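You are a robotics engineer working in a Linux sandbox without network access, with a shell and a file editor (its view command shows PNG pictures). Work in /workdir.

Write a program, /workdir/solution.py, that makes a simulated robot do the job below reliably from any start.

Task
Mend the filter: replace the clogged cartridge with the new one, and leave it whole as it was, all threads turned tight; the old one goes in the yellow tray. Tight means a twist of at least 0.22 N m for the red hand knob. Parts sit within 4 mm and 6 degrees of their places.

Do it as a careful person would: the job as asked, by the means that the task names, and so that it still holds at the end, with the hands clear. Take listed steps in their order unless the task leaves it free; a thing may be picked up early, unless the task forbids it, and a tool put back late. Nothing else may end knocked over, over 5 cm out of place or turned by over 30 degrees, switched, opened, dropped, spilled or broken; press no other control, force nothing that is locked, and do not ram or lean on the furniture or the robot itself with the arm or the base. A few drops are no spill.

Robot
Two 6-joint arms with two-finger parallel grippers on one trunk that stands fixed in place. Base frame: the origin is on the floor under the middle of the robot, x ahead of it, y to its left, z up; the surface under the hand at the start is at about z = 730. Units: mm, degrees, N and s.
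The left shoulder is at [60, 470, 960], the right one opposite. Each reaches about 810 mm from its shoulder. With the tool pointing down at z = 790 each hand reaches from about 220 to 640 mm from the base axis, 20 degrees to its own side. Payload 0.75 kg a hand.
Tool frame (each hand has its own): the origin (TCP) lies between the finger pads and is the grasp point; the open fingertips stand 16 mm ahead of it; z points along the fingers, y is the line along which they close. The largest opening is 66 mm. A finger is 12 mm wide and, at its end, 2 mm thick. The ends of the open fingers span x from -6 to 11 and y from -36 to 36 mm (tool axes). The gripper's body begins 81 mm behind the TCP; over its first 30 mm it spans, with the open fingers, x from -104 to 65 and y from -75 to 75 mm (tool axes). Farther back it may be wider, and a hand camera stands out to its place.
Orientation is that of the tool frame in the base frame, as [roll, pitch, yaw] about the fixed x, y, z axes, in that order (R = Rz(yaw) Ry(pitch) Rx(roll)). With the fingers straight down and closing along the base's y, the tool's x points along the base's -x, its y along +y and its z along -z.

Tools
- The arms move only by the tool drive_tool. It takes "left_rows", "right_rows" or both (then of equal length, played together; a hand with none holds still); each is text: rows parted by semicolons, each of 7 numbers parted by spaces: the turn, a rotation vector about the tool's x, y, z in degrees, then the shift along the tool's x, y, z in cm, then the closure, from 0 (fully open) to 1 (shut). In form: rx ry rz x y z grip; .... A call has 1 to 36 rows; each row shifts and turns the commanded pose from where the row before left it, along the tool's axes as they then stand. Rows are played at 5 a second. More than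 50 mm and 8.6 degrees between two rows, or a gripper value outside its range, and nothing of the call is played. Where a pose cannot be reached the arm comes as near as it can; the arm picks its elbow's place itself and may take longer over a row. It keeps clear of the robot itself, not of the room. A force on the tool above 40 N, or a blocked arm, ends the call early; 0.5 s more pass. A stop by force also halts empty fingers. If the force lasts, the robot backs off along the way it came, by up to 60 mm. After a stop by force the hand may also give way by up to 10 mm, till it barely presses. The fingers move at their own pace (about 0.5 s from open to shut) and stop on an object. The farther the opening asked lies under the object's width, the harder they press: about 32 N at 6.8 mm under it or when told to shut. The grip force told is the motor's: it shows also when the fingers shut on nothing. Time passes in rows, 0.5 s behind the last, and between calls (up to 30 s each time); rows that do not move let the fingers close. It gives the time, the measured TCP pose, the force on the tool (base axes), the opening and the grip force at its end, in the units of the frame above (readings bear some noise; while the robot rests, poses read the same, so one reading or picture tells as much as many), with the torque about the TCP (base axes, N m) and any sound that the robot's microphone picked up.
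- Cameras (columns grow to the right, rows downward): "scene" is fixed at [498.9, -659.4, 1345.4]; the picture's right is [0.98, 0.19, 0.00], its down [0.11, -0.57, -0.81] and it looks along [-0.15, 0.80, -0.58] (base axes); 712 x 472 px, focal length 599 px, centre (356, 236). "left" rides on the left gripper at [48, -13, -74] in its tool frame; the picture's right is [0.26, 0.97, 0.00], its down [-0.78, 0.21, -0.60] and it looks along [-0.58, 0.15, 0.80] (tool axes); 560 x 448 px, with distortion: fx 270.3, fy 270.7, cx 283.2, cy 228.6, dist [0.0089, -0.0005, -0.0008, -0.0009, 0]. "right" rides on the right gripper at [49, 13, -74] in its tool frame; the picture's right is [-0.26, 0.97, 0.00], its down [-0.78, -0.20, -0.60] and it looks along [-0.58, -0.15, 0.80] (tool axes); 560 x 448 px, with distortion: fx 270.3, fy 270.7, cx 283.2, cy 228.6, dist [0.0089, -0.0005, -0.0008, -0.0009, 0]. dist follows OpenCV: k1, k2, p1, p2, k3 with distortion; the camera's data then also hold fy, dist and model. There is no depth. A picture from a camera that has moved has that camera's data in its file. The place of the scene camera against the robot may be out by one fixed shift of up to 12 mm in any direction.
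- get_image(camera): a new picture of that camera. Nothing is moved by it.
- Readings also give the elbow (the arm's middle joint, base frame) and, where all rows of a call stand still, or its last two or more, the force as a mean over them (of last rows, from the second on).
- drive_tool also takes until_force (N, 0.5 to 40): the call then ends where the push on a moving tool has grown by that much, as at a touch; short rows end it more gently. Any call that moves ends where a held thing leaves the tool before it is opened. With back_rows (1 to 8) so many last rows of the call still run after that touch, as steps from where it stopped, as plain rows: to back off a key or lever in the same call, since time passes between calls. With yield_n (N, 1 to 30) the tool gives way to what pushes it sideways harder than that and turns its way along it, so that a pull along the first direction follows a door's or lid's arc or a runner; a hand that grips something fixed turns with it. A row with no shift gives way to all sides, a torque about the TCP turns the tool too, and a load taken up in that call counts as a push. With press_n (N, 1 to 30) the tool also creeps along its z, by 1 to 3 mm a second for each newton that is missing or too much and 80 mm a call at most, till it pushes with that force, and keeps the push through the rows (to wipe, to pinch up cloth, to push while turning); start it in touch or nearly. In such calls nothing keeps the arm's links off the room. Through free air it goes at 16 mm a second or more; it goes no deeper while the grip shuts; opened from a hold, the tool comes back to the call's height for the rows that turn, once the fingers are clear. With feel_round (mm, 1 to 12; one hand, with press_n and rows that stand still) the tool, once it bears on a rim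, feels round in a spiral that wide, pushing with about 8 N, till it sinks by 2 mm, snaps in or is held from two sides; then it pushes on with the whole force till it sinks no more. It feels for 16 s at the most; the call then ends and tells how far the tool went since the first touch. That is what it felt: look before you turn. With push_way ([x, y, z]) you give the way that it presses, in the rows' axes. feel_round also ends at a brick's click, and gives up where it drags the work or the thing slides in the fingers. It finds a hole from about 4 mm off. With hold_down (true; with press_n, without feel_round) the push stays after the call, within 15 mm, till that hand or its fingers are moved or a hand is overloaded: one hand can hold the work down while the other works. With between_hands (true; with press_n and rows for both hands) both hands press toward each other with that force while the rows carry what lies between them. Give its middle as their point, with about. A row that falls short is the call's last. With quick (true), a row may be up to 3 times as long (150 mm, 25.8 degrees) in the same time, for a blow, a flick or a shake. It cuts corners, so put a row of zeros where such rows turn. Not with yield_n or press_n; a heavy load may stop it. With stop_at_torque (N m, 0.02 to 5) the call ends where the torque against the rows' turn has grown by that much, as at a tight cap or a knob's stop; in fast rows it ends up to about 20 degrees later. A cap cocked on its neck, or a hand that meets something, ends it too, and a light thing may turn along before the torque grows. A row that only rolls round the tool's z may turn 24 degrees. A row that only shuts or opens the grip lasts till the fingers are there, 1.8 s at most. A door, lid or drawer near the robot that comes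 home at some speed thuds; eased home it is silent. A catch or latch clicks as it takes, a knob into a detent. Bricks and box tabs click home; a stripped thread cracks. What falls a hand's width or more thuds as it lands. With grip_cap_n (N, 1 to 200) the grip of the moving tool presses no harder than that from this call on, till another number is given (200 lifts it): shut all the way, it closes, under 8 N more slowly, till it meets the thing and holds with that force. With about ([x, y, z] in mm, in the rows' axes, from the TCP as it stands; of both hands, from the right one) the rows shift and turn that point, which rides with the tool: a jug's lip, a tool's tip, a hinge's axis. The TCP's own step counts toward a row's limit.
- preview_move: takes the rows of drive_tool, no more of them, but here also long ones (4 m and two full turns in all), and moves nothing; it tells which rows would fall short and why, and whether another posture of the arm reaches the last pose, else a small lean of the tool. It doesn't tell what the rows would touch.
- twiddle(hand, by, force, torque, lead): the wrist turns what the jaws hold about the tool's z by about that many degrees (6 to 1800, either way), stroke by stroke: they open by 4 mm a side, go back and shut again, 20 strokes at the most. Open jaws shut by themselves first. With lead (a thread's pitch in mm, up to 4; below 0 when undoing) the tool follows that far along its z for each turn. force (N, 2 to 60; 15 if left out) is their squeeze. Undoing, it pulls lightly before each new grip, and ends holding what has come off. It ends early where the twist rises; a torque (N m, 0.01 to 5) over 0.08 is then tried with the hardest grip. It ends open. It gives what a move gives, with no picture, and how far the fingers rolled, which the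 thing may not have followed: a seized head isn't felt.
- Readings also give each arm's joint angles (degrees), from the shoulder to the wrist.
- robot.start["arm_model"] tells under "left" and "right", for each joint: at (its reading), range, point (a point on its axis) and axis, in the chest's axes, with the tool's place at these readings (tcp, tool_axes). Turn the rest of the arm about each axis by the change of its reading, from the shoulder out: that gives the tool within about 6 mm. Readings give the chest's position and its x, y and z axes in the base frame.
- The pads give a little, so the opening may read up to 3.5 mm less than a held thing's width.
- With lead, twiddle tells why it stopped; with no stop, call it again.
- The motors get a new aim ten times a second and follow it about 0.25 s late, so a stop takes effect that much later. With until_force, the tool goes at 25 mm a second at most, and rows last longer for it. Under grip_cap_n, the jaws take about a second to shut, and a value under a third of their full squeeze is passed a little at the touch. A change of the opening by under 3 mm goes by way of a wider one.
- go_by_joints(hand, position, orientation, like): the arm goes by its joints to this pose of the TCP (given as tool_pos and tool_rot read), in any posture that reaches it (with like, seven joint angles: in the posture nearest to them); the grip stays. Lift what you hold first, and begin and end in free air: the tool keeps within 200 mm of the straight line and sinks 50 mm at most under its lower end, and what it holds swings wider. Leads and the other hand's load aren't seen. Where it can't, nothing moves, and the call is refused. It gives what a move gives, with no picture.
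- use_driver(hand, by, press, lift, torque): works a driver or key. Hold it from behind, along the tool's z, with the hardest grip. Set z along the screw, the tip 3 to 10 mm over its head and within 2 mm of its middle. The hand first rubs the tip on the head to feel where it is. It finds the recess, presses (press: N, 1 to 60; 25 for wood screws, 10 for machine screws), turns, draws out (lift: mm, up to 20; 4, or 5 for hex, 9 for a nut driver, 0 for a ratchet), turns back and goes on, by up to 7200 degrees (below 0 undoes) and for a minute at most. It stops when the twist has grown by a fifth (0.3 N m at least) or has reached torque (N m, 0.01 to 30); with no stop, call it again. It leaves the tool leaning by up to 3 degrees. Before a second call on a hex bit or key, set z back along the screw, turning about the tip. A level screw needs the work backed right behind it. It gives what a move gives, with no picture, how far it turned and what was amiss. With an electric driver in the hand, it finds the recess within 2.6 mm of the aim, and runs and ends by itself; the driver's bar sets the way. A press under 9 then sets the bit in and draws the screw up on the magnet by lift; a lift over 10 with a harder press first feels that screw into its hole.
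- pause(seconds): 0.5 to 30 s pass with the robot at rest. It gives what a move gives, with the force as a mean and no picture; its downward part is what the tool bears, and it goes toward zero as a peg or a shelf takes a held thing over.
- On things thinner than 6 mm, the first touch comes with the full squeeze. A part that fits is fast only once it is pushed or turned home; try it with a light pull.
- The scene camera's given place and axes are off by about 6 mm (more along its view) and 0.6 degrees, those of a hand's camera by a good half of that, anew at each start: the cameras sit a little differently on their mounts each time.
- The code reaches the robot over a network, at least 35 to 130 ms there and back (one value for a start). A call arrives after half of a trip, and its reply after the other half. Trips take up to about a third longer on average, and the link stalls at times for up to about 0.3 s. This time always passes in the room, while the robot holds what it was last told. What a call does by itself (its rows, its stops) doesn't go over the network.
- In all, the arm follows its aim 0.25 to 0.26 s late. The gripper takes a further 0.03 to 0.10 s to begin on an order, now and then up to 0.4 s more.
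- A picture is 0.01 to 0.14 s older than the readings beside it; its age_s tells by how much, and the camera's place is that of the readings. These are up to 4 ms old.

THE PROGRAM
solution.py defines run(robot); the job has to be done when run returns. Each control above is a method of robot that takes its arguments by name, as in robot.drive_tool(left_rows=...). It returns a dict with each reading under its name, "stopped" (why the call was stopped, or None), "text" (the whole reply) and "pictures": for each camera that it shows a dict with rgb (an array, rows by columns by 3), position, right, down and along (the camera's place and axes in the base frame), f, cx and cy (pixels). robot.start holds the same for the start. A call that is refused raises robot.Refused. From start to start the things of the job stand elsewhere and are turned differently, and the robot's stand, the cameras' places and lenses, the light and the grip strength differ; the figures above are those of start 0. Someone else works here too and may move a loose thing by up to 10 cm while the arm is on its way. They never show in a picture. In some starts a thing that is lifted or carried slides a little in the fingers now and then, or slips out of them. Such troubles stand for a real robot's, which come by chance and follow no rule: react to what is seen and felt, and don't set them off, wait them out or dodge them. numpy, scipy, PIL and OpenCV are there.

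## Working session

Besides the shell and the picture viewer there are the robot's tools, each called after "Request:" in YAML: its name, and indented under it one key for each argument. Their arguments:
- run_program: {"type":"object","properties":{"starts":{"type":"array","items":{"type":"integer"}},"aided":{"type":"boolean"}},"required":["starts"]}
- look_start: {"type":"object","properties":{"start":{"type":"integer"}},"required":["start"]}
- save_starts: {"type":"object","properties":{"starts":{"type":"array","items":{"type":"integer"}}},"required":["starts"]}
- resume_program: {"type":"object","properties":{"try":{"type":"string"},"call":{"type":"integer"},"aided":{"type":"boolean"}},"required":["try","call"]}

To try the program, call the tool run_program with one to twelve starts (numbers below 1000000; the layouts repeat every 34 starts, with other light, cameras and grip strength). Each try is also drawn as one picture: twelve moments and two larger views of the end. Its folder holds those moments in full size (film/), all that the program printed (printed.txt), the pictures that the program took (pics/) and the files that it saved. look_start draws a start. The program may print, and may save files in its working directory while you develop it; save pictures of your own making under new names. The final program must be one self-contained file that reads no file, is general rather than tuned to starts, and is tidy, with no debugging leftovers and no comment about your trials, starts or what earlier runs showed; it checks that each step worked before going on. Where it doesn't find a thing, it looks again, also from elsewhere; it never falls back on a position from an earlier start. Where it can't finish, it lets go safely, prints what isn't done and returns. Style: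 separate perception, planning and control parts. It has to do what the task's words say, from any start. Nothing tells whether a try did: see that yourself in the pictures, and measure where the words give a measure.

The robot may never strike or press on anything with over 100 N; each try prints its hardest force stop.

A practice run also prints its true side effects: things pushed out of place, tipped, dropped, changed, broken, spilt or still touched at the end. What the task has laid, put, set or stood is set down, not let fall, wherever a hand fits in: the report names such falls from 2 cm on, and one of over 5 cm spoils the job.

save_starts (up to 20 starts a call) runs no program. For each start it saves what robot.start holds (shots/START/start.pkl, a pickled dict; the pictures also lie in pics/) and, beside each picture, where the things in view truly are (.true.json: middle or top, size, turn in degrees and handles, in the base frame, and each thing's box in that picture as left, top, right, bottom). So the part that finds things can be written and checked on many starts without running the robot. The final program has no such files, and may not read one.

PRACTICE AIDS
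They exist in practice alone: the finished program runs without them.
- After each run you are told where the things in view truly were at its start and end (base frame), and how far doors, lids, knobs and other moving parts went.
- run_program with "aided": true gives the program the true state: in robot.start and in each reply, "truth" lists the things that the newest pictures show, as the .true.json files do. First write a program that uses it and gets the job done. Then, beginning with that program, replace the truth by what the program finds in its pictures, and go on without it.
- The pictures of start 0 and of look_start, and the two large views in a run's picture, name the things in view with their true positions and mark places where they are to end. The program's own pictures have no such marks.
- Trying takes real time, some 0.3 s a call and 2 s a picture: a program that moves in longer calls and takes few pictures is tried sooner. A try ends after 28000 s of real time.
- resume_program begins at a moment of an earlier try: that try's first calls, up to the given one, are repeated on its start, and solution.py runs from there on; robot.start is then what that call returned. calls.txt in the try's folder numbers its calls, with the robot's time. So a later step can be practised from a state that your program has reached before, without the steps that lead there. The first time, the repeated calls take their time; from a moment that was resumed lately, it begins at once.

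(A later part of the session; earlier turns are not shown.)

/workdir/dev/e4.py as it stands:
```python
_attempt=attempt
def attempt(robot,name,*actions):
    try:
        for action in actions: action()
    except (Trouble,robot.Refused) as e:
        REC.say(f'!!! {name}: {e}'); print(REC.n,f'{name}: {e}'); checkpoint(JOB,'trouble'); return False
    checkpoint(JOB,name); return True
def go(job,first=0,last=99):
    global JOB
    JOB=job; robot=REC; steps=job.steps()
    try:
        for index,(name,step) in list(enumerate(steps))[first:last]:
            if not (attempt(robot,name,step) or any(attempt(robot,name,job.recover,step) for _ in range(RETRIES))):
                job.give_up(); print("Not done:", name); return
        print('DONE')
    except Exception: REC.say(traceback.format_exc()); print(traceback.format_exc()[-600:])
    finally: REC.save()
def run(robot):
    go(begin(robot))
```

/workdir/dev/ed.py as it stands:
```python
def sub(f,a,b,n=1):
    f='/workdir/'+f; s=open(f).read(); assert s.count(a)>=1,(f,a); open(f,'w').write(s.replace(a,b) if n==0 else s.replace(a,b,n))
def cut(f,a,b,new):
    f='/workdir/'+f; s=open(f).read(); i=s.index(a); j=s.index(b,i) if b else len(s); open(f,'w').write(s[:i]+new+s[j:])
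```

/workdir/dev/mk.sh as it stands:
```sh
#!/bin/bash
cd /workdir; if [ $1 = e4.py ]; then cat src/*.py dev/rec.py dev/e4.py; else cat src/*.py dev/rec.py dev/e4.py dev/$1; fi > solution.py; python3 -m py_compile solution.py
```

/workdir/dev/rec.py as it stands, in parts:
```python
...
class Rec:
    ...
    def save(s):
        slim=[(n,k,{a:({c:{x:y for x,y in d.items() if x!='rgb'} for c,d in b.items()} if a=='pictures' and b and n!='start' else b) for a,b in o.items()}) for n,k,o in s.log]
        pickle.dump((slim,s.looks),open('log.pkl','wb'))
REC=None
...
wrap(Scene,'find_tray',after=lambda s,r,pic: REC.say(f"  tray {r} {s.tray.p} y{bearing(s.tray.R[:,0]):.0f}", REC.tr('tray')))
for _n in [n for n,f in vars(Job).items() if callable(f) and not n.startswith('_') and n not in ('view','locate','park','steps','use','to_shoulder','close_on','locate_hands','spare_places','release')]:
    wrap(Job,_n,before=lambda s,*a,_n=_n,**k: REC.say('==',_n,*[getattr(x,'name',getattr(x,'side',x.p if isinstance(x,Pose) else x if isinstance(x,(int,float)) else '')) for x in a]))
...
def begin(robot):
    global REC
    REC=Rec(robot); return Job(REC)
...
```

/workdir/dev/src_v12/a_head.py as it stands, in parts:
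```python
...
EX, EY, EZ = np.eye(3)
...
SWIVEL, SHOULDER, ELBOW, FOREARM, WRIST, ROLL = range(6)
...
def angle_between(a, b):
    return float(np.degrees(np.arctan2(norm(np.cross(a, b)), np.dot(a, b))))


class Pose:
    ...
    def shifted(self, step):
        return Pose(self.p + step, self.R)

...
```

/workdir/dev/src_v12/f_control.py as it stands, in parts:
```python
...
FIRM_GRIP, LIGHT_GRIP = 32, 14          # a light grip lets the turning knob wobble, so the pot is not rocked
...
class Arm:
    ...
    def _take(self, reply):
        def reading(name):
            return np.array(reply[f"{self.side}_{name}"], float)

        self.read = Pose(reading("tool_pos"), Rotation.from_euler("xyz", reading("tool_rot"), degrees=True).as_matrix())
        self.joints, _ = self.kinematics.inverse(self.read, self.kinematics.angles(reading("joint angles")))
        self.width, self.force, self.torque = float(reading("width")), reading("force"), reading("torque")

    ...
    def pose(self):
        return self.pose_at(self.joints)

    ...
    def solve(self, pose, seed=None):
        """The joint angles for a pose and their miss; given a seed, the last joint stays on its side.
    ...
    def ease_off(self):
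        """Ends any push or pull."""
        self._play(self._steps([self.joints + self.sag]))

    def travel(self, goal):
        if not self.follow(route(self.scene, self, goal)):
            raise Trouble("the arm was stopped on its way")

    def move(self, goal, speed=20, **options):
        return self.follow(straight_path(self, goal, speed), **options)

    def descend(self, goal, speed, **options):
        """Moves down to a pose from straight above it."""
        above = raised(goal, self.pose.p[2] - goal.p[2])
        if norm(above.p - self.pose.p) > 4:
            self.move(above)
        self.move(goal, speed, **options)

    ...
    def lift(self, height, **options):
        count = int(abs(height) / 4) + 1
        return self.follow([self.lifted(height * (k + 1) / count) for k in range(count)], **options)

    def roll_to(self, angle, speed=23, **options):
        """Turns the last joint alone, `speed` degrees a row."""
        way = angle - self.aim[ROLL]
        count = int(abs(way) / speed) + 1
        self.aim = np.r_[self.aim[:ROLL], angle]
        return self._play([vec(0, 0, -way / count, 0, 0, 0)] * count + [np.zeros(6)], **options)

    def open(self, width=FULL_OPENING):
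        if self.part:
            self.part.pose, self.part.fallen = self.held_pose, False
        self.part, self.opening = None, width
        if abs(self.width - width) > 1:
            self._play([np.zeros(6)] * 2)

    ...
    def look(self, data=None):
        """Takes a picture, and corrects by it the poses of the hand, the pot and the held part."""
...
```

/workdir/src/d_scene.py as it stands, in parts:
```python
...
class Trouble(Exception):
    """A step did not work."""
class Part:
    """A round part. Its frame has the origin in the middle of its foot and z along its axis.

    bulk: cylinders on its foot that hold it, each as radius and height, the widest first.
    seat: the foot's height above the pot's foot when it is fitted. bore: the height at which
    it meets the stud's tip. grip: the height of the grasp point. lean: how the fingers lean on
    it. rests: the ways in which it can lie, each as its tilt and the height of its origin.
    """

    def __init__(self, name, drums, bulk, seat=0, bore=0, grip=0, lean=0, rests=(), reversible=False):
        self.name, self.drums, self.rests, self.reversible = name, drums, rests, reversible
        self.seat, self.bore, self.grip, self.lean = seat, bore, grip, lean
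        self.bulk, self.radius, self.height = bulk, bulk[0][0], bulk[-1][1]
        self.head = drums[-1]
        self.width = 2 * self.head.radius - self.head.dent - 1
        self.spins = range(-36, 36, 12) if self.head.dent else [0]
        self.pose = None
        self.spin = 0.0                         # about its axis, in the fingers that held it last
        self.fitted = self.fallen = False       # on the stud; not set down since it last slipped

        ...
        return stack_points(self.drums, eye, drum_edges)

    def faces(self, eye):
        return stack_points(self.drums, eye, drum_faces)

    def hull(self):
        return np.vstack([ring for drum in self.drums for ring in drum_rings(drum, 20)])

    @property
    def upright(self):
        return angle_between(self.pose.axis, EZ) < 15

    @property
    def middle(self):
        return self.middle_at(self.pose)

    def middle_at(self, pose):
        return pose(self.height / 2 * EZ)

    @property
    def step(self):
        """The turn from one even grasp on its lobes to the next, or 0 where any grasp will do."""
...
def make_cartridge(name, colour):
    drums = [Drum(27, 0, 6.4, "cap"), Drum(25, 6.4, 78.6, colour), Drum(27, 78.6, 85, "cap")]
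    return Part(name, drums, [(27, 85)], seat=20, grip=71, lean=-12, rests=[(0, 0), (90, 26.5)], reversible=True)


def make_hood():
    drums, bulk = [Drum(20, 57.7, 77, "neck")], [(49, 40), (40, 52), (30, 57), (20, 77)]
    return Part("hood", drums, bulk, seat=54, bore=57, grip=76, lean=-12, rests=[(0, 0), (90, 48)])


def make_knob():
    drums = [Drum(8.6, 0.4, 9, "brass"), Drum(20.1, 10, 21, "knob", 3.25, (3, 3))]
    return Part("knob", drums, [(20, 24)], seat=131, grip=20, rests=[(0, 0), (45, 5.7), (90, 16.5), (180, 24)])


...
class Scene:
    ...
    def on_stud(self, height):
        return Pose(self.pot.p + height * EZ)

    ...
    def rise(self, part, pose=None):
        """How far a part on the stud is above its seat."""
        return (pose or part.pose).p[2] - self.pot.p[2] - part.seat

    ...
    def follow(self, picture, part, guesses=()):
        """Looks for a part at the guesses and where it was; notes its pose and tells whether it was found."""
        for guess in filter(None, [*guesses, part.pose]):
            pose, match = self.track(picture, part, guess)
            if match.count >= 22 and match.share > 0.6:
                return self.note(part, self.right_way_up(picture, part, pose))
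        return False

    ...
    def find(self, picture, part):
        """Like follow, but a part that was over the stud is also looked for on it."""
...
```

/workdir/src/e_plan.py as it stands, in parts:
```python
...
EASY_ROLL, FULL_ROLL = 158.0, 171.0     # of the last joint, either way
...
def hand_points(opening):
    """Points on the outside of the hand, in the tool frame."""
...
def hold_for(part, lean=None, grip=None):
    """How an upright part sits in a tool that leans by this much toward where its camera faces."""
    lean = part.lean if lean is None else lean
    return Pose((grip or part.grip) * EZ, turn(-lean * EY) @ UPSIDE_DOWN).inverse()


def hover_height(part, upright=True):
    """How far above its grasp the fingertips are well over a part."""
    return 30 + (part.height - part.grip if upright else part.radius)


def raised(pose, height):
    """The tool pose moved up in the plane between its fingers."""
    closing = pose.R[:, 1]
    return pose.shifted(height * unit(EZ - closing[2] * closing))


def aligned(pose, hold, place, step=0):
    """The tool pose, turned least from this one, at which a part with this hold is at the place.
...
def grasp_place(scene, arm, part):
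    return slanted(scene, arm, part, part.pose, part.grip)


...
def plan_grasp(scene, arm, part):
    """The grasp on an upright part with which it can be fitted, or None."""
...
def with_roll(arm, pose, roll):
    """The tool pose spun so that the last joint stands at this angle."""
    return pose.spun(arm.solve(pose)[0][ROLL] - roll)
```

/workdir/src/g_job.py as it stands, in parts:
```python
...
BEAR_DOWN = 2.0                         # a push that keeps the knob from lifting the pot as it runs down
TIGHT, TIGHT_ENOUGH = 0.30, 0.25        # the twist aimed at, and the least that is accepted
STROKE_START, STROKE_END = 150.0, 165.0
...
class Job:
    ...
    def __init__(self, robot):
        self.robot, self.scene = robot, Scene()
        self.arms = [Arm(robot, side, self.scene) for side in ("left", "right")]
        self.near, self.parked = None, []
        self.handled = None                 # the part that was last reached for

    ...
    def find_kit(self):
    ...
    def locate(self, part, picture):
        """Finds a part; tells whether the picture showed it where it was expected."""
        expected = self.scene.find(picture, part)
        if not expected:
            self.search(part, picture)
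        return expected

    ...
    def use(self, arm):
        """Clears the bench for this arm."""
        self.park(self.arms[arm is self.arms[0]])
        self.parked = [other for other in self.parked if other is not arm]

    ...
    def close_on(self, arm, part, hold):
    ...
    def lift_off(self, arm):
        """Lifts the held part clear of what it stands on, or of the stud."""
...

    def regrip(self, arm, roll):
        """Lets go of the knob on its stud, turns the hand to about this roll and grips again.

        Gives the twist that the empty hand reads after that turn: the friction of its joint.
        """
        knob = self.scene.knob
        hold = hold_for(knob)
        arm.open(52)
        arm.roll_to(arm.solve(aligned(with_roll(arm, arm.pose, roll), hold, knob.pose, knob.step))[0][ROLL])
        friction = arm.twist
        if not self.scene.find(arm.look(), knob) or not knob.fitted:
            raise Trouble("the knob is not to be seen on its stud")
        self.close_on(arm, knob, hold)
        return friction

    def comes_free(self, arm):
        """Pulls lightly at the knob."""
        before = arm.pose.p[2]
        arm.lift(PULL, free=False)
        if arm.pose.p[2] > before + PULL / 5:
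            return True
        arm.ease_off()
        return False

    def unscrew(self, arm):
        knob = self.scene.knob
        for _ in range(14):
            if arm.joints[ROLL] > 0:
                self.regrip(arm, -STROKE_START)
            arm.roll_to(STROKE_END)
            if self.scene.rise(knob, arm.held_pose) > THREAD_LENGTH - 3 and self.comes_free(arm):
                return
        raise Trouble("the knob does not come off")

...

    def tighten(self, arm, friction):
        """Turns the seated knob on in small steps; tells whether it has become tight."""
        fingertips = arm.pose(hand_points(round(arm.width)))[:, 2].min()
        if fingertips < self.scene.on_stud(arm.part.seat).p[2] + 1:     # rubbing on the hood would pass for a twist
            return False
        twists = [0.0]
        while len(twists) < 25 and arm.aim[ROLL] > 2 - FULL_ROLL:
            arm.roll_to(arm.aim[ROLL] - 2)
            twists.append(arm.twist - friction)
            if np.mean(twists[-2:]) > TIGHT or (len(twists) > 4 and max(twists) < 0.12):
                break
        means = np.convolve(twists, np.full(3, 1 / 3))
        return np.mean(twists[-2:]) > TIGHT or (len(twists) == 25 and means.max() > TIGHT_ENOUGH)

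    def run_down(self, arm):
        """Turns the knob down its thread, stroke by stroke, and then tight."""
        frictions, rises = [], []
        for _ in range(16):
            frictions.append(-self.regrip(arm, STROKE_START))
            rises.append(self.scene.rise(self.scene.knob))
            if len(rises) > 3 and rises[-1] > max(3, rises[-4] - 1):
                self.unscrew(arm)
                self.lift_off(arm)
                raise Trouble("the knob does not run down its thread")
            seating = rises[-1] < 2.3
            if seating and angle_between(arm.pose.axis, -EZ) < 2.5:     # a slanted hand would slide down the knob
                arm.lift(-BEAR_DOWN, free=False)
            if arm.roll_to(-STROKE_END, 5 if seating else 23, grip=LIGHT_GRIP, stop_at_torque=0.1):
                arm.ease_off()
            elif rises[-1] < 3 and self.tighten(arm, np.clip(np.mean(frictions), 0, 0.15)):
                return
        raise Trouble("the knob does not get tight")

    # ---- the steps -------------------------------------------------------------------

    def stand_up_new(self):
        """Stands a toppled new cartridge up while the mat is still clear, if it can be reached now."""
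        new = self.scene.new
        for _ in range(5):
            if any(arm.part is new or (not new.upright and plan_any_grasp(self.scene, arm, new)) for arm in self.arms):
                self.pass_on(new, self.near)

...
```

Request:
resume_program:
  try: "043_start488"
  call: 217
  aided: true

```text
start 488: the program ran to its end; ended at 394 s after 8 calls; force stops 0; side effects: filter hood is still touched; filter knob is still touched; picture: runs/045_start488/film.png
truly, at the start (base frame, mm): new cartridge middle [386.0, -215.0, 784.0], turned 148.0 degrees; filter hood middle [420.0, 0.0, 834.0], turned -90.0 degrees; red hand knob middle [420.0, 0.0, 885.0], turned -90.0 degrees; clogged cartridge middle [420.0, 0.0, 804.0], turned -90.0 degrees; yellow tray top [420.0, 245.0, 746.0], turned -90.0 degrees; dust filter pot middle [420.0, 0.0, 813.0], turned -90.0 degrees; yellow tray middle [420.0, 245.0, 757.0], turned -90.0 degrees; filter kit board middle [410.0, 0.0, 736.0], turned -90.0 degrees
truly, at the end (base frame, mm): new cartridge middle [419.0, 3.0, 804.0], turned 174.0 degrees; filter hood middle [419.0, 4.0, 834.0], turned -92.0 degrees; red hand knob middle [418.0, 3.0, 887.0], turned 31.0 degrees; clogged cartridge middle [420.0, 244.0, 788.0], turned -68.0 degrees; yellow tray top [420.0, 245.0, 746.0], turned -90.0 degrees; dust filter pot middle [418.0, 3.0, 813.0], turned -93.0 degrees; filter kit board middle [410.0, 0.0, 736.0], turned -90.0 degrees; yellow tray middle [420.0, 245.0, 757.0], turned -90.0 degrees; gold trimming burr middle [335.0, 740.0, 773.0], turned -90.0 degrees; spindle leaflet middle [523.0, 730.0, 863.0], turned -90.0 degrees
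t: 387.8
left_tool_pos: [301.8, 411.6, 1031.9]
left_tool_rot: [174.6, 3.1, 57.9]
left_force: [0.0, -0.3, -0.3]
left_torque: [0.03, 0.01, -0.01]
left_width: 65.9
left_grip_force: 0.0
left_joint angles: [9.6, -23.3, 0.0, 118.8, 4.9, 80.7, -113.0]
left_elbow: [-3.0, 481.0, 1259.1]
right_tool_pos: [415.9, 11.4, 889.4]
right_tool_rot: [179.1, -6.2, 41.3]
right_force: [0.5, 1.2, 0.4]
right_torque: [-0.45, 0.08, -0.27]
right_width: 35.5
right_grip_force: 14.9
right_joint angles: [54.3, 54.3, 0.0, 35.4, -2.2, 84.4, -166.9]
right_elbow: [222.8, -244.0, 1086.9]
right joints allow a turn about the tool's z of: [340.0, 0.0]
chest position: [-0.0, 0.1, 960.0]
chest axes: [[1.0, 0.0, -0.0001], [0.0, 1.0, -0.0001], [0.0001, 0.0001, 1.0]]
stopped in row 2 (right hand): the torque grew by the amount asked; the commanded pose is now the measured one
    filter hood [419.0, 4.0, 834.0] -93.0 0
    red hand knob [418.0, 3.0, 887.0] 29.0 0
    dust filter pot [418.0, 3.0, 813.0] -93.0 0
    filter hood [419.0, 4.0, 834.0] -93.0 0
    red hand knob [418.0, 3.0, 887.0] 30.0 0
    dust filter pot [418.0, 3.0, 813.0] -93.0 0
    filter hood [419.0, 4.0, 834.0] -92.0 0
    red hand knob [418.0, 3.0, 887.0] 30.0 0
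    dust filter pot [418.0, 3.0, 813.0] -93.0 0
pause 389.0 [415.9, 11.5, 889.3] [179.0, -6.1, 43.3] F [-0.4, -1.3, -0.3] T [-0.19, -0.05, -0.05] w 35.5 14.7 [54.2, 54.3, 0.0, 35.4, -2.1, 84.4, -169.0] None
pause 390.0 [415.9, 11.5, 889.3] [179.0, -6.1, 43.3] F [-0.7, -0.2, -0.1] T [-0.18, -0.12, -0.09] w 35.5 14.0 [54.2, 54.4, 0.0, 35.4, -2.1, 84.4, -169.0] None
pause 391.0 [415.9, 11.5, 889.2] [179.0, -6.1, 43.3] F [-0.8, -0.2, -0.3] T [-0.19, -0.18, -0.09] w 35.5 14.9 [54.2, 54.4, 0.0, 35.4, -2.1, 84.4, -169.0] None
pause 392.1 [415.9, 11.5, 889.2] [179.0, -6.1, 43.4] F [-0.7, -1.0, -0.7] T [-0.14, -0.16, -0.07] w 35.5 14.4 [54.2, 54.4, 0.0, 35.4, -2.1, 84.4, -169.0] None
pause 393.1 [415.9, 11.5, 889.2] [179.0, -6.1, 43.4] F [-1.0, -0.3, -0.3] T [-0.22, -0.16, -0.09] w 35.5 14.7 [54.2, 54.4, 0.0, 35.4, -2.1, 84.4, -169.0] None
pause 394.2 [415.9, 11.5, 889.2] [179.0, -6.1, 43.4] F [-0.8, -1.1, 0.0] T [-0.2, -0.19, -0.1] w 35.5 13.8 [54.2, 54.4, 0.0, 35.3, -2.1, 84.4, -169.1] None
```

```bash
cd /workdir && cat > dev/e20.py <<'E'

def run(robot):
    job=begin(robot)
    try:
        job.find_kit(); arm=job.near; knob=job.scene.knob; s=arm.side
        plan=plan_grasp(job.scene,arm,knob); job.use(arm)
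        arm.travel(raised(plan.pose, hover_height(knob))); job.locate(knob,arm.look())
        def series(tag,n=14):
            out=[]
            for _ in range(n):
                o=robot.get_image(camera='scene') if 0 else robot.preview_move(**{s+'_rows':'0 0 0 0 0 0 0'})
                if s+'_joint angles' not in o: o=robot.get_image(camera='scene')
                j=o[s+'_joint angles']; out.append(f"{o['t']:.2f}:{j[1]:.1f},{j[3]:.1f}")
                time.sleep(0.1)
            print(tag,'aim',arm.aim[1:3],'sag',arm.sag[1:3],'slack',arm.slack[1:3],*out,flush=True)
        goal=aligned(plan.pose, plan.hold, grasp_place(job.scene, arm, knob), knob.step)
        arm.descend(goal,12); series('down')
        arm.roll_to(-160); series('roll')
        arm.roll_to(160); series('roll')
        arm.follow([arm.solve(arm.pose.shifted(4*EZ),arm.joints)[0]]); series('up4')
        arm.follow([arm.solve(arm.pose.shifted(-4*EZ),arm.joints)[0]]); series('down4')
        arm.move(raised(arm.pose,40))
    finally: REC.save()
E
dev/mk.sh e20.py
```

```text
(no output)
```

Request:
run_program:
  starts: [488]
  aided: true

```text
start 488: the program crashed; ended at 20 s after 8 calls; force stops 0; side effects: none; picture: runs/046_start488/film.png
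truly, at the start (base frame, mm): new cartridge middle [386.0, -215.0, 784.0], turned 148.0 degrees; filter hood middle [420.0, 0.0, 834.0], turned -90.0 degrees; red hand knob middle [420.0, 0.0, 885.0], turned -90.0 degrees; clogged cartridge middle [420.0, 0.0, 804.0], turned -90.0 degrees; yellow tray top [420.0, 245.0, 746.0], turned -90.0 degrees; dust filter pot middle [420.0, 0.0, 813.0], turned -90.0 degrees; yellow tray middle [420.0, 245.0, 757.0], turned -90.0 degrees; filter kit board middle [410.0, 0.0, 736.0], turned -90.0 degrees
truly, at the end (base frame, mm): filter hood middle [420.0, 0.0, 834.0], turned -90.0 degrees; red hand knob middle [420.0, 0.0, 885.0], turned -90.0 degrees; clogged cartridge middle [420.0, 0.0, 804.0], turned -90.0 degrees; yellow tray top [420.0, 245.0, 746.0], turned -90.0 degrees; dust filter pot middle [420.0, 0.0, 813.0], turned -90.0 degrees; filter kit board middle [410.0, 0.0, 736.0], turned -90.0 degrees; yellow tray middle [420.0, 245.0, 757.0], turned -90.0 degrees; gold trimming burr middle [335.0, 740.0, 773.0], turned -90.0 degrees; spindle leaflet middle [523.0, 730.0, 863.0], turned -90.0 degrees
Traceback (most recent call last):
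  File "solution.py", line 2231, in run
    arm.descend(goal,12); series('down')
                          ~~~~~~^^^^^^^^
  File "solution.py", line 2227, in series
    j=o[s+'_joint angles']; out.append(f"{o['t']:.2f}:{j[1]:.1f},{j[3]:.1f}")
      ~^^^^^^^^^^^^^^^^^^^
KeyError: 'right_joint angles'
```

```bash
cd /workdir && python3 - <<'E'
s=open('dev/e20.py').read()
a=s.index("                o=robot.get_image(camera='scene') if 0"); b=s.index("                time.sleep")
s=s[:a]+"""                o=robot.get_image(camera=s); d=o['pictures'][s]
                out.append(f"{d['position'][2]:.1f}")
"""+s[b:]
s=s.replace("time.sleep(0.1)","time.sleep(0.12)").replace("n=14","n=12")
s=s.replace("print(tag,'aim'","print(tag,'q',arm.joints[1:3],'aim'").replace("*out,flush=True)","*out,flush=True); arm._take(robot.pause(seconds=0.5)); print('   then',arm.joints[1:3],arm.force,REC.last['t'],robot.pause(seconds=0.5)['t'])")
open('dev/e20.py','w').write(s)
E
dev/mk.sh e20.py
```

```text
(no output)
```

Request:
run_program:
  starts: [488]
  aided: true

```text
start 488: the program ran to its end; ended at 51 s after 81 calls; force stops 0; side effects: none; picture: runs/047_start488/film.png
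truly, at the start (base frame, mm): new cartridge middle [386.0, -215.0, 784.0], turned 148.0 degrees; filter hood middle [420.0, 0.0, 834.0], turned -90.0 degrees; red hand knob middle [420.0, 0.0, 885.0], turned -90.0 degrees; clogged cartridge middle [420.0, 0.0, 804.0], turned -90.0 degrees; yellow tray top [420.0, 245.0, 746.0], turned -90.0 degrees; dust filter pot middle [420.0, 0.0, 813.0], turned -90.0 degrees; yellow tray middle [420.0, 245.0, 757.0], turned -90.0 degrees; filter kit board middle [410.0, 0.0, 736.0], turned -90.0 degrees
truly, at the end (base frame, mm): new cartridge middle [386.0, -215.0, 784.0], turned 148.0 degrees; filter hood middle [420.0, 0.0, 834.0], turned -90.0 degrees; red hand knob middle [420.0, 0.0, 885.0], turned -90.0 degrees; clogged cartridge middle [420.0, 0.0, 804.0], turned -90.0 degrees; yellow tray top [420.0, 245.0, 746.0], turned -90.0 degrees; dust filter pot middle [420.0, 0.0, 813.0], turned -90.0 degrees; filter kit board middle [410.0, 0.0, 736.0], turned -90.0 degrees; yellow tray middle [420.0, 245.0, 757.0], turned -90.0 degrees; gold trimming burr middle [335.0, 740.0, 773.0], turned -90.0 degrees; spindle leaflet middle [523.0, 730.0, 863.0], turned -90.0 degrees
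down q [54.3 35. ] aim [53.2 35.8] sag [-0.8  0.3] slack [0.8 0.5] 961.0 961.0 961.0 961.0 961.0 961.1 961.1 961.1 961.1 961.1 961.1 961.2
   then [54.2 35.2] [-0.2 -0.3 -0.3] 19.4 23.5
roll q [54.1 35.2] aim [53.2 35.8] sag [-0.8  0.3] slack [0.8 0.5] 970.7 970.8 970.8 970.9 970.9 971.0 971.0 971.1 971.1 971.2 971.2 971.3
   then [54.4 34.6] [-4.  -5.  -1.5] 25.7 29.8
roll q [54.2 34.7] aim [53.2 35.8] sag [-0.8  0.3] slack [0.8 0.5] 973.2 973.2 973.2 973.2 973.2 973.3 973.3 973.3 973.3 973.3 973.3 973.3
   then [54.2 34.6] [-1.1 -1.2 -0.7] 33.4 37.5
up4 q [54.5 32.1] aim [53.5 34. ] sag [-0.9  1. ] slack [0.8 0.3] 983.7 983.2 983.1 983.1 983.0 983.0 983.0 982.9 982.9 982.8 982.8 982.8
   then [54.6 32.4] [2.9 3.5 0.9] 38.8 43.0
down4 q [54.6 33.3] aim [53.6 34.4] sag [-1.   1.1] slack [0.8 0.4] 976.5 976.6 976.6 976.6 976.6 976.6 976.6 976.6 976.6 976.6 976.6 976.7
   then [54.7 33.2] [-0.4 -0.9  0.2] 44.5 48.6
```

```bash
cd /workdir && python3 - <<'E'
import sys; sys.path.insert(0,'dev')
from ed import sub, cut
sub('src/d_scene.py','''    it meets the stud's tip. grip: the height of the grasp point. lean: how the fingers lean on
    it. rests: the ways in which it can lie, each as its tilt and the height of its origin.
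''','''    it meets the stud's tip. grips: the height of the grasp point, when loose and when fitted.
    lean: how the fingers lean on it. rests: the ways in which it can lie, each as its tilt and
    the height of its origin.
''')
sub('src/d_scene.py','''    def __init__(self, name, drums, bulk, seat=0, bore=0, grip=0, lean=0, rests=(), reversible=False):''',
'''    def __init__(self, name, drums, bulk, seat, grips, rests, bore=0, lean=0, reversible=False):''')
sub('src/d_scene.py','''self.seat, self.bore, self.grip, self.lean = seat, bore, grip, lean''','''self.seat, self.bore, self.grips, self.lean = seat, bore, grips, lean''')
sub('src/d_scene.py','''    @property
    def upright(self):''','''    @property
    def grip(self):
        return self.grips[bool(self.fitted)]

    @property
    def upright(self):''')
sub('src/d_scene.py','''    return Part(name, drums, [(27, 85)], seat=20, grip=71, lean=-12, rests=[(0, 0), (90, 26.5)], reversible=True)''',
'''    rests = [(0, 0), (90, 26.5)]
    return Part(name, drums, [(27, 85)], seat=20, grips=(71, 71), rests=rests, lean=-12, reversible=True)''')
sub('src/d_scene.py','''seat=54, bore=57, grip=76, lean=-12, rests=[(0, 0), (90, 48)])''','''seat=54, grips=(76, 76), rests=[(0, 0), (90, 48)], bore=57, lean=-12)''')
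sub('src/d_scene.py','''    return Part("knob", drums, [(20, 24)], seat=131, grip=20, rests=[(0, 0), (45, 5.7), (90, 16.5), (180, 24)])''',
'''    rests = [(0, 0), (45, 5.7), (90, 16.5), (180, 24)]
    return Part("knob", drums, [(20, 24)], seat=131, grips=(20, 24), rests=rests)''')
cut('src/g_job.py','    def regrip(self, arm, roll):','    def comes_free(self, arm):','''    def clear_of_hood(self, arm):
        """Whether the fingertips are well above the hood; rubbing on it would pass for a tight thread."""
        fingertips = arm.pose(hand_points(round(arm.width)))[:, 2].min()
        return fingertips > self.scene.on_stud(self.scene.knob.seat).p[2] + 3.5

    def regrip(self, arm, roll):
        """Lets go of the knob on its stud, turns the hand to about this roll and grips again.

        Gives the twist that the empty hand reads after that turn: the friction of its joint.
        """
        knob = self.scene.knob
        hold = hold_for(knob)
        arm.open(52)
        arm.roll_to(arm.solve(aligned(with_roll(arm, arm.pose, roll), hold, knob.pose, knob.step))[0][ROLL])
        friction = arm.twist
        for _ in range(4):
            if not self.scene.find(arm.look(), knob) or not knob.fitted:
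                raise Trouble("the knob is not to be seen on its stud")
            self.close_on(arm, knob, hold)
            if self.clear_of_hood(arm):
                return friction
            arm.open(52)
        raise Trouble("the fingers do not stay clear of the hood")

''')
sub('src/g_job.py','''            if arm.joints[ROLL] > 0:
''','''            if arm.joints[ROLL] > 0 or not self.clear_of_hood(arm):
''')
cut('src/g_job.py','    def tighten(self, arm, friction):','    # ---- the steps','''    def tighten(self, arm, friction):
        """Turns the seated knob on in small steps; tells whether it has become tight."""
        twists = [0.0]
        while len(twists) < 25 and arm.aim[ROLL] > 2 - FULL_ROLL and self.clear_of_hood(arm):
            arm.roll_to(arm.aim[ROLL] - 2)
            twists.append(arm.twist - friction)
            if np.mean(twists[-2:]) > TIGHT or (len(twists) > 4 and max(twists) < 0.12):
                break
        means = np.convolve(twists, np.full(3, 1 / 3))
        tight = np.mean(twists[-2:]) > TIGHT or (len(twists) == 25 and means.max() > TIGHT_ENOUGH)
        return tight and self.clear_of_hood(arm)

    def run_down(self, arm):
        """Turns the knob down its thread, stroke by stroke, until it has felt tight in two separate grips."""
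        frictions, rises, felt_tight = [], [], 0
        for _ in range(20):
            frictions.append(-self.regrip(arm, STROKE_START))
            rises.append(self.scene.rise(self.scene.knob))
            if len(rises) > 3 and rises[-1] > max(3, rises[-4] - 1):
                self.unscrew(arm)
                self.lift_off(arm)
                raise Trouble("the knob does not run down its thread")
            seating = rises[-1] < 2.3
            if seating and angle_between(arm.pose.axis, -EZ) < 2.5:     # a slanted hand would slide down the knob
                arm.lift(-BEAR_DOWN, free=False)
            if arm.roll_to(-STROKE_END, 5 if seating else 23, grip=LIGHT_GRIP, stop_at_torque=0.1):
                arm.ease_off()
                felt_tight = 0
            elif rises[-1] < 3 and self.tighten(arm, np.clip(np.mean(frictions), 0, 0.15)):
                felt_tight += 1
                if felt_tight == 2:
                    return
        raise Trouble("the knob does not get tight")

''')
E
grep -n "\.grip\b" src/*.py | cut -c1-170; sed -i "s/'spare_places','release')/'spare_places','release','clear_of_hood')/" dev/rec.py; python3 dev/mock.py 9 8 0 | cut -c1-250; dev/mk.sh e4.py; python3 -c "print([(s,s%34) for s in range(510,580) if s%34 in (8,16,23,30,9,12,17,26)])"
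```

```text
src/e_plan.py:76:    return Pose((grip or part.grip) * EZ, turn(-lean * EY) @ UPSIDE_DOWN).inverse()
src/e_plan.py:81:    return 30 + (part.height - part.grip if upright else part.radius)
src/e_plan.py:125:    highest = Pose(scene.on_stud(part.seat + part.grip + hover_height(part)).p, UPSIDE_DOWN)
src/e_plan.py:130:    return slanted(scene, arm, part, part.pose, part.grip)
src/e_plan.py:214:    grips = [part.grip]
src/e_plan.py:216:        grips.append(part.height - part.grip if part.reversible else (part.head.low + part.head.high) / 2)
src/e_plan.py:221:            holds.append((cost + 5 * back + 100 * (not can_stand(hold)) + 0.3 * (part.grip - grip), hold))
src/g_job.py:70:        below = scene.on_stud(part.seat + part.grip).p if on_stud else vec(*last[:2], BOARD_Z)
src/g_job.py:127:        if not arm.grip(part):
9 [420.   0.] right r^kno0 c98 r:kno->(-30,-250)c35 r^hoo12 c96 r:hoo->(30,-150)c10 r^old12 c83 r:old->(-90,0)c11 l^old12 c13 l:old->(0,245)c8 r^new12 c8 r^hoo12 c9 r^kno0 c59 hoodyaw0 4.1s rows 880
8 [470.  50.] left r^new110 c229 lean110 yz0.00 q[-13.  48. 145.] r:new->(-3,-181)t90c23 r^new-50 c39 lean-50 yz0.00 q[-47.  62.  61.] r:new->(-90,-50)c31q[ -80.   35. -113.] l^kno0 c96 l:kno->(40,130)c35 l^hoo12 c90 l:hoo->(-80,120)c8 l^old12 c78 l:
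0 [ 470. -100.] right r^kno0 c70 r:kno->(-80,-260)c28 r^hoo12 c58 r:hoo->(-50,-150)c8 r^old12 c46 r:old->(-90,110)c11 l^old12 c12 l:old->(0,245)c10 r^new12 c10 r^hoo12 c8 r^kno0 c59 hoodyaw0 4.2s rows 873
[(518, 8), (519, 9), (522, 12), (526, 16), (527, 17), (533, 23), (536, 26), (540, 30), (552, 8), (553, 9), (556, 12), (560, 16), (561, 17), (567, 23), (570, 26), (574, 30)]
```

```bash
cd /workdir && dev/mk.sh e4.py && grep -c "felt_tight" solution.py
```

```text
4
```

Request:
run_program:
  starts: [518,519,522,526,527,533,536,540,512,516]

```text
start 518: the program ran to its end; ended at 478 s after 247 calls; force stops 0; side effects: none; picture: runs/048_start518/film.png
truly, at the start (base frame, mm): new cartridge middle [647.0, -208.0, 756.0], turned 90.0 degrees; filter hood middle [470.0, 50.0, 834.0], turned -90.0 degrees; red hand knob middle [470.0, 50.0, 885.0], turned -90.0 degrees; clogged cartridge middle [470.0, 50.0, 804.0], turned -90.0 degrees; yellow tray top [470.0, 295.0, 746.0], turned -90.0 degrees; yellow tray middle [470.0, 295.0, 757.0], turned -90.0 degrees; dust filter pot middle [470.0, 50.0, 813.0], turned -90.0 degrees; filter kit board middle [460.0, 50.0, 736.0], turned -90.0 degrees
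truly, at the end (base frame, mm): new cartridge middle [472.0, 49.0, 804.0], turned 35.0 degrees; filter hood middle [472.0, 50.0, 834.0], turned -88.0 degrees; red hand knob middle [471.0, 49.0, 885.0], turned 43.0 degrees; clogged cartridge middle [471.0, 292.0, 788.0], turned -69.0 degrees; yellow tray top [470.0, 295.0, 746.0], turned -90.0 degrees; dust filter pot middle [471.0, 49.0, 813.0], turned -90.0 degrees; filter kit board middle [460.0, 50.0, 736.0], turned -90.0 degrees; pad carton middle [165.0, -580.0, 738.0], turned -86.0 degrees; yellow tray middle [470.0, 295.0, 757.0], turned -90.0 degrees; blue mailer left inner wall middle [165.0, -686.0, 731.0], turned to 0.0 degrees (shut 90.0, open 0.0); blue mailer left wall top middle [165.0, -720.0, 731.0], turned to 0.0 degrees (shut 90.0, open 0.0)
truly, parts that move: blue mailer left inner wall turns from 90 (shut) to 0 (open) degrees: 0 at the start, 0 to 0 on the way, 0 at the end; blue mailer left wall top turns from 90 (shut) to 0 (open) degrees: 0 at the start, 0 to 0 on the way, 0 at the end
DONE

start 519: the program ran to its end; ended at 491 s after 260 calls; force stops 0; side effects: none; picture: runs/048_start519/film.png
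truly, at the start (base frame, mm): new cartridge middle [330.0, -152.0, 784.0], turned -132.0 degrees; filter hood middle [420.0, 0.0, 834.0], turned -90.0 degrees; red hand knob middle [420.0, 0.0, 885.0], turned -90.0 degrees; clogged cartridge middle [420.0, 0.0, 804.0], turned -90.0 degrees; yellow tray top [420.0, 245.0, 746.0], turned -90.0 degrees; yellow tray middle [420.0, 245.0, 757.0], turned -90.0 degrees; dust filter pot middle [420.0, 0.0, 813.0], turned -90.0 degrees; filter kit board middle [410.0, 0.0, 736.0], turned -90.0 degrees
truly, at the end (base frame, mm): new cartridge middle [418.0, 2.0, 804.0], turned -109.0 degrees; filter hood middle [419.0, 2.0, 834.0], turned -16.0 degrees; red hand knob middle [419.0, 3.0, 885.0], turned 174.0 degrees; clogged cartridge middle [421.0, 243.0, 788.0], turned -91.0 degrees; yellow tray top [420.0, 245.0, 746.0], turned -90.0 degrees; dust filter pot middle [419.0, 3.0, 813.0], turned -92.0 degrees; yellow tray middle [420.0, 245.0, 757.0], turned -90.0 degrees; filter kit board middle [410.0, 0.0, 736.0], turned -90.0 degrees; gold trimming burr middle [335.0, 740.0, 773.0], turned -90.0 degrees; spindle leaflet middle [523.0, 730.0, 863.0], turned -90.0 degrees
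135 fit the hood: the hood slipped out of the fingers
DONE

start 522: the program ran to its end; ended at 488 s after 262 calls; force stops 0; side effects: none; picture: runs/048_start522/film.png
truly, at the start (base frame, mm): new cartridge middle [386.0, -215.0, 784.0], turned 148.0 degrees; filter hood middle [420.0, 0.0, 834.0], turned -90.0 degrees; red hand knob middle [420.0, 0.0, 885.0], turned -90.0 degrees; clogged cartridge middle [420.0, 0.0, 804.0], turned -90.0 degrees; yellow tray top [420.0, 245.0, 746.0], turned -90.0 degrees; dust filter pot middle [420.0, 0.0, 813.0], turned -90.0 degrees; filter kit board middle [410.0, 0.0, 736.0], turned -90.0 degrees; yellow tray middle [420.0, 245.0, 757.0], turned -90.0 degrees
truly, at the end (base frame, mm): new cartridge middle [421.0, 1.0, 804.0], turned -166.0 degrees; filter hood middle [421.0, 1.0, 834.0], turned -89.0 degrees; red hand knob middle [421.0, 0.0, 885.0], turned -142.0 degrees; clogged cartridge middle [420.0, 242.0, 788.0], turned -101.0 degrees; yellow tray top [420.0, 245.0, 746.0], turned -90.0 degrees; dust filter pot middle [421.0, 0.0, 813.0], turned -90.0 degrees; yellow tray middle [420.0, 245.0, 757.0], turned -90.0 degrees; filter kit board middle [410.0, 0.0, 736.0], turned -90.0 degrees; gold trimming burr middle [335.0, 740.0, 773.0], turned -90.0 degrees; spindle leaflet middle [524.0, 730.0, 863.0], turned -90.0 degrees
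60 take off the knob: the knob slipped out of the fingers
113 put the old cartridge in the tray: the old cartridge slipped out of the fingers
DONE

start 526: the program ran to its end; ended at 501 s after 274 calls; force stops 0; side effects: none; picture: runs/048_start526/film.png
truly, at the start (base frame, mm): new cartridge middle [519.0, -154.0, 784.0], turned 152.0 degrees; filter hood middle [470.0, 50.0, 834.0], turned -90.0 degrees; red hand knob middle [470.0, 50.0, 885.0], turned -90.0 degrees; clogged cartridge middle [470.0, 50.0, 804.0], turned -90.0 degrees; yellow tray top [470.0, 295.0, 746.0], turned -90.0 degrees; yellow tray middle [470.0, 295.0, 757.0], turned -90.0 degrees; dust filter pot middle [470.0, 50.0, 813.0], turned -90.0 degrees; filter kit board middle [460.0, 50.0, 736.0], turned -90.0 degrees
truly, at the end (base frame, mm): new cartridge middle [472.0, 49.0, 804.0], turned 163.0 degrees; filter hood middle [472.0, 49.0, 834.0], turned -88.0 degrees; red hand knob middle [471.0, 50.0, 885.0], turned 45.0 degrees; clogged cartridge middle [471.0, 292.0, 788.0], turned -57.0 degrees; yellow tray top [470.0, 295.0, 746.0], turned -90.0 degrees; dust filter pot middle [471.0, 50.0, 813.0], turned -90.0 degrees; filter kit board middle [460.0, 50.0, 736.0], turned -90.0 degrees; pad carton middle [165.0, -580.0, 738.0], turned -86.0 degrees; yellow tray middle [470.0, 295.0, 757.0], turned -90.0 degrees
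truly, parts that move: blue mailer left inner wall turns from 90 (shut) to 0 (open) degrees: 0 at the start, 0 to 0 on the way, 0 at the end
DONE

start 527: the program ran to its end; ended at 521 s after 280 calls; force stops 0; side effects: none; picture: runs/048_start527/film.png
truly, at the start (base frame, mm): new cartridge middle [435.0, -290.0, 784.0], turned -153.0 degrees; filter hood middle [420.0, 0.0, 834.0], turned -90.0 degrees; red hand knob middle [420.0, 0.0, 885.0], turned -90.0 degrees; clogged cartridge middle [420.0, 0.0, 804.0], turned -90.0 degrees; yellow tray top [420.0, 245.0, 746.0], turned -90.0 degrees; dust filter pot middle [420.0, 0.0, 813.0], turned -90.0 degrees; filter kit board middle [410.0, 0.0, 736.0], turned -90.0 degrees; yellow tray middle [420.0, 245.0, 757.0], turned -90.0 degrees
truly, at the end (base frame, mm): new cartridge middle [419.0, 3.0, 804.0], turned -107.0 degrees; filter hood middle [419.0, 3.0, 834.0], turned -85.0 degrees; red hand knob middle [418.0, 2.0, 885.0], turned 145.0 degrees; clogged cartridge middle [419.0, 243.0, 788.0], turned -100.0 degrees; yellow tray top [420.0, 245.0, 746.0], turned -90.0 degrees; dust filter pot middle [418.0, 2.0, 813.0], turned -90.0 degrees; yellow tray middle [420.0, 245.0, 757.0], turned -90.0 degrees; filter kit board middle [410.0, 0.0, 736.0], turned -90.0 degrees; spindle leaflet middle [524.0, 730.0, 863.0], turned -90.0 degrees
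DONE

start 533: the program ran to its end; ended at 507 s after 248 calls; force stops 0; side effects: none; picture: runs/048_start533/film.png
truly, at the start (base frame, mm): new cartridge middle [534.0, -232.0, 784.0], turned 77.0 degrees; filter hood middle [470.0, 50.0, 834.0], turned -90.0 degrees; red hand knob middle [470.0, 50.0, 885.0], turned -90.0 degrees; clogged cartridge middle [470.0, 50.0, 804.0], turned -90.0 degrees; yellow tray top [470.0, 295.0, 746.0], turned -90.0 degrees; yellow tray middle [470.0, 295.0, 757.0], turned -90.0 degrees; dust filter pot middle [470.0, 50.0, 813.0], turned -90.0 degrees; filter kit board middle [460.0, 50.0, 736.0], turned -90.0 degrees
truly, at the end (base frame, mm): new cartridge middle [473.0, 48.0, 804.0], turned 153.0 degrees; filter hood middle [474.0, 49.0, 834.0], turned 98.0 degrees; red hand knob middle [474.0, 48.0, 885.0], turned 133.0 degrees; clogged cartridge middle [473.0, 293.0, 788.0], turned -65.0 degrees; yellow tray top [470.0, 295.0, 746.0], turned -90.0 degrees; dust filter pot middle [474.0, 48.0, 813.0], turned -85.0 degrees; pad carton middle [165.0, -580.0, 738.0], turned -86.0 degrees; filter kit board middle [460.0, 50.0, 736.0], turned -90.0 degrees; yellow tray middle [470.0, 295.0, 757.0], turned -90.0 degrees; blue mailer left inner wall middle [165.0, -686.0, 731.0], turned to 0.0 degrees (shut 90.0, open 0.0)
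truly, parts that move: blue mailer left inner wall turns from 90 (shut) to 0 (open) degrees: 0 at the start, 0 to 0 on the way, 0 at the end
DONE

start 536: the program ran to its end; ended at 437 s after 228 calls; force stops 0; side effects: none; picture: runs/048_start536/film.png
truly, at the start (base frame, mm): new cartridge middle [384.0, -208.0, 784.0], turned 51.0 degrees; filter hood middle [420.0, 0.0, 834.0], turned -90.0 degrees; red hand knob middle [420.0, 0.0, 885.0], turned -90.0 degrees; clogged cartridge middle [420.0, 0.0, 804.0], turned -90.0 degrees; yellow tray top [420.0, 245.0, 746.0], turned -90.0 degrees; yellow tray middle [420.0, 245.0, 757.0], turned -90.0 degrees; dust filter pot middle [420.0, 0.0, 813.0], turned -90.0 degrees; filter kit board middle [410.0, 0.0, 736.0], turned -90.0 degrees
truly, at the end (base frame, mm): new cartridge middle [421.0, 1.0, 804.0], turned 91.0 degrees; filter hood middle [421.0, 1.0, 834.0], turned -60.0 degrees; red hand knob middle [420.0, 0.0, 885.0], turned 118.0 degrees; clogged cartridge middle [421.0, 245.0, 788.0], turned -107.0 degrees; dust filter pot middle [420.0, 0.0, 813.0], turned -90.0 degrees; yellow tray middle [420.0, 245.0, 757.0], turned -90.0 degrees; filter kit board middle [410.0, 0.0, 736.0], turned -90.0 degrees; spindle leaflet middle [524.0, 730.0, 863.0], turned -90.0 degrees
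DONE

start 540: the program ran to its end; ended at 477 s after 250 calls; force stops 0; side effects: none; picture: runs/048_start540/film.png
truly, at the start (base frame, mm): new cartridge middle [495.0, -81.0, 784.0], turned -168.0 degrees; filter hood middle [470.0, 50.0, 834.0], turned -90.0 degrees; red hand knob middle [470.0, 50.0, 885.0], turned -90.0 degrees; clogged cartridge middle [470.0, 50.0, 804.0], turned -90.0 degrees; yellow tray top [470.0, 295.0, 746.0], turned -90.0 degrees; dust filter pot middle [470.0, 50.0, 813.0], turned -90.0 degrees; filter kit board middle [460.0, 50.0, 736.0], turned -90.0 degrees; yellow tray middle [470.0, 295.0, 757.0], turned -90.0 degrees
truly, at the end (base frame, mm): new cartridge middle [476.0, 54.0, 804.0], turned -173.0 degrees; filter hood middle [476.0, 54.0, 834.0], turned -82.0 degrees; red hand knob middle [475.0, 54.0, 885.0], turned -101.0 degrees; clogged cartridge middle [471.0, 293.0, 788.0], turned -59.0 degrees; yellow tray top [471.0, 295.0, 746.0], turned -90.0 degrees; dust filter pot middle [475.0, 54.0, 813.0], turned -94.0 degrees; filter kit board middle [460.0, 50.0, 736.0], turned -90.0 degrees; pad carton middle [165.0, -580.0, 738.0], turned -86.0 degrees; yellow tray middle [471.0, 295.0, 757.0], turned -90.0 degrees; blue mailer left inner wall middle [165.0, -686.0, 731.0], turned to 0.0 degrees (shut 90.0, open 0.0); blue mailer left wall top middle [165.0, -720.0, 731.0], turned to 0.0 degrees (shut 90.0, open 0.0)
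truly, parts that move: blue mailer left inner wall turns from 90 (shut) to 0 (open) degrees: 0 at the start, 0 to 0 on the way, 0 at the end; blue mailer left wall top turns from 90 (shut) to 0 (open) degrees: 0 at the start, 0 to 0 on the way, 0 at the end
DONE

start 512: the program ran to its end; ended at 459 s after 230 calls; force stops 0; side effects: none; picture: runs/048_start512/film.png
truly, at the start (base frame, mm): new cartridge middle [481.0, -245.0, 784.0], turned -144.0 degrees; filter hood middle [420.0, 50.0, 834.0], turned -90.0 degrees; red hand knob middle [420.0, 50.0, 885.0], turned -90.0 degrees; clogged cartridge middle [420.0, 50.0, 804.0], turned -90.0 degrees; yellow tray top [420.0, 295.0, 746.0], turned -90.0 degrees; dust filter pot middle [420.0, 50.0, 813.0], turned -90.0 degrees; filter kit board middle [410.0, 50.0, 736.0], turned -90.0 degrees; yellow tray middle [420.0, 295.0, 757.0], turned -90.0 degrees
truly, at the end (base frame, mm): new cartridge middle [420.0, 49.0, 804.0], turned -3.0 degrees; filter hood middle [420.0, 49.0, 834.0], turned -89.0 degrees; red hand knob middle [420.0, 50.0, 885.0], turned 79.0 degrees; clogged cartridge middle [421.0, 292.0, 788.0], turned -70.0 degrees; yellow tray top [420.0, 295.0, 746.0], turned -90.0 degrees; dust filter pot middle [420.0, 50.0, 813.0], turned -90.0 degrees; filter kit board middle [410.0, 50.0, 736.0], turned -90.0 degrees; yellow tray middle [420.0, 295.0, 757.0], turned -90.0 degrees
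DONE

start 516: the program ran to its end; ended at 438 s after 237 calls; force stops 0; side effects: none; picture: runs/048_start516/film.png
truly, at the start (base frame, mm): new cartridge middle [378.0, -347.0, 784.0], turned -127.0 degrees; filter hood middle [420.0, -50.0, 834.0], turned -90.0 degrees; red hand knob middle [420.0, -50.0, 885.0], turned -90.0 degrees; clogged cartridge middle [420.0, -50.0, 804.0], turned -90.0 degrees; yellow tray top [420.0, 195.0, 746.0], turned -90.0 degrees; yellow tray middle [420.0, 195.0, 757.0], turned -90.0 degrees; dust filter pot middle [420.0, -50.0, 813.0], turned -90.0 degrees; filter kit board middle [410.0, -50.0, 736.0], turned -90.0 degrees
truly, at the end (base frame, mm): new cartridge middle [420.0, -48.0, 804.0], turned -59.0 degrees; filter hood middle [421.0, -49.0, 834.0], turned -90.0 degrees; red hand knob middle [421.0, -49.0, 885.0], turned -3.0 degrees; clogged cartridge middle [420.0, 193.0, 788.0], turned -96.0 degrees; yellow tray top [420.0, 195.0, 746.0], turned -90.0 degrees; dust filter pot middle [421.0, -49.0, 813.0], turned -90.0 degrees; filter kit board middle [410.0, -50.0, 736.0], turned -90.0 degrees; gold trimming burr middle [335.0, 690.0, 773.0], turned -90.0 degrees; yellow tray middle [420.0, 195.0, 757.0], turned -90.0 degrees; spindle leaflet middle [524.0, 680.0, 863.0], turned -90.0 degrees
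83 put the old cartridge in the tray: the old cartridge slipped out of the fingers
DONE
```

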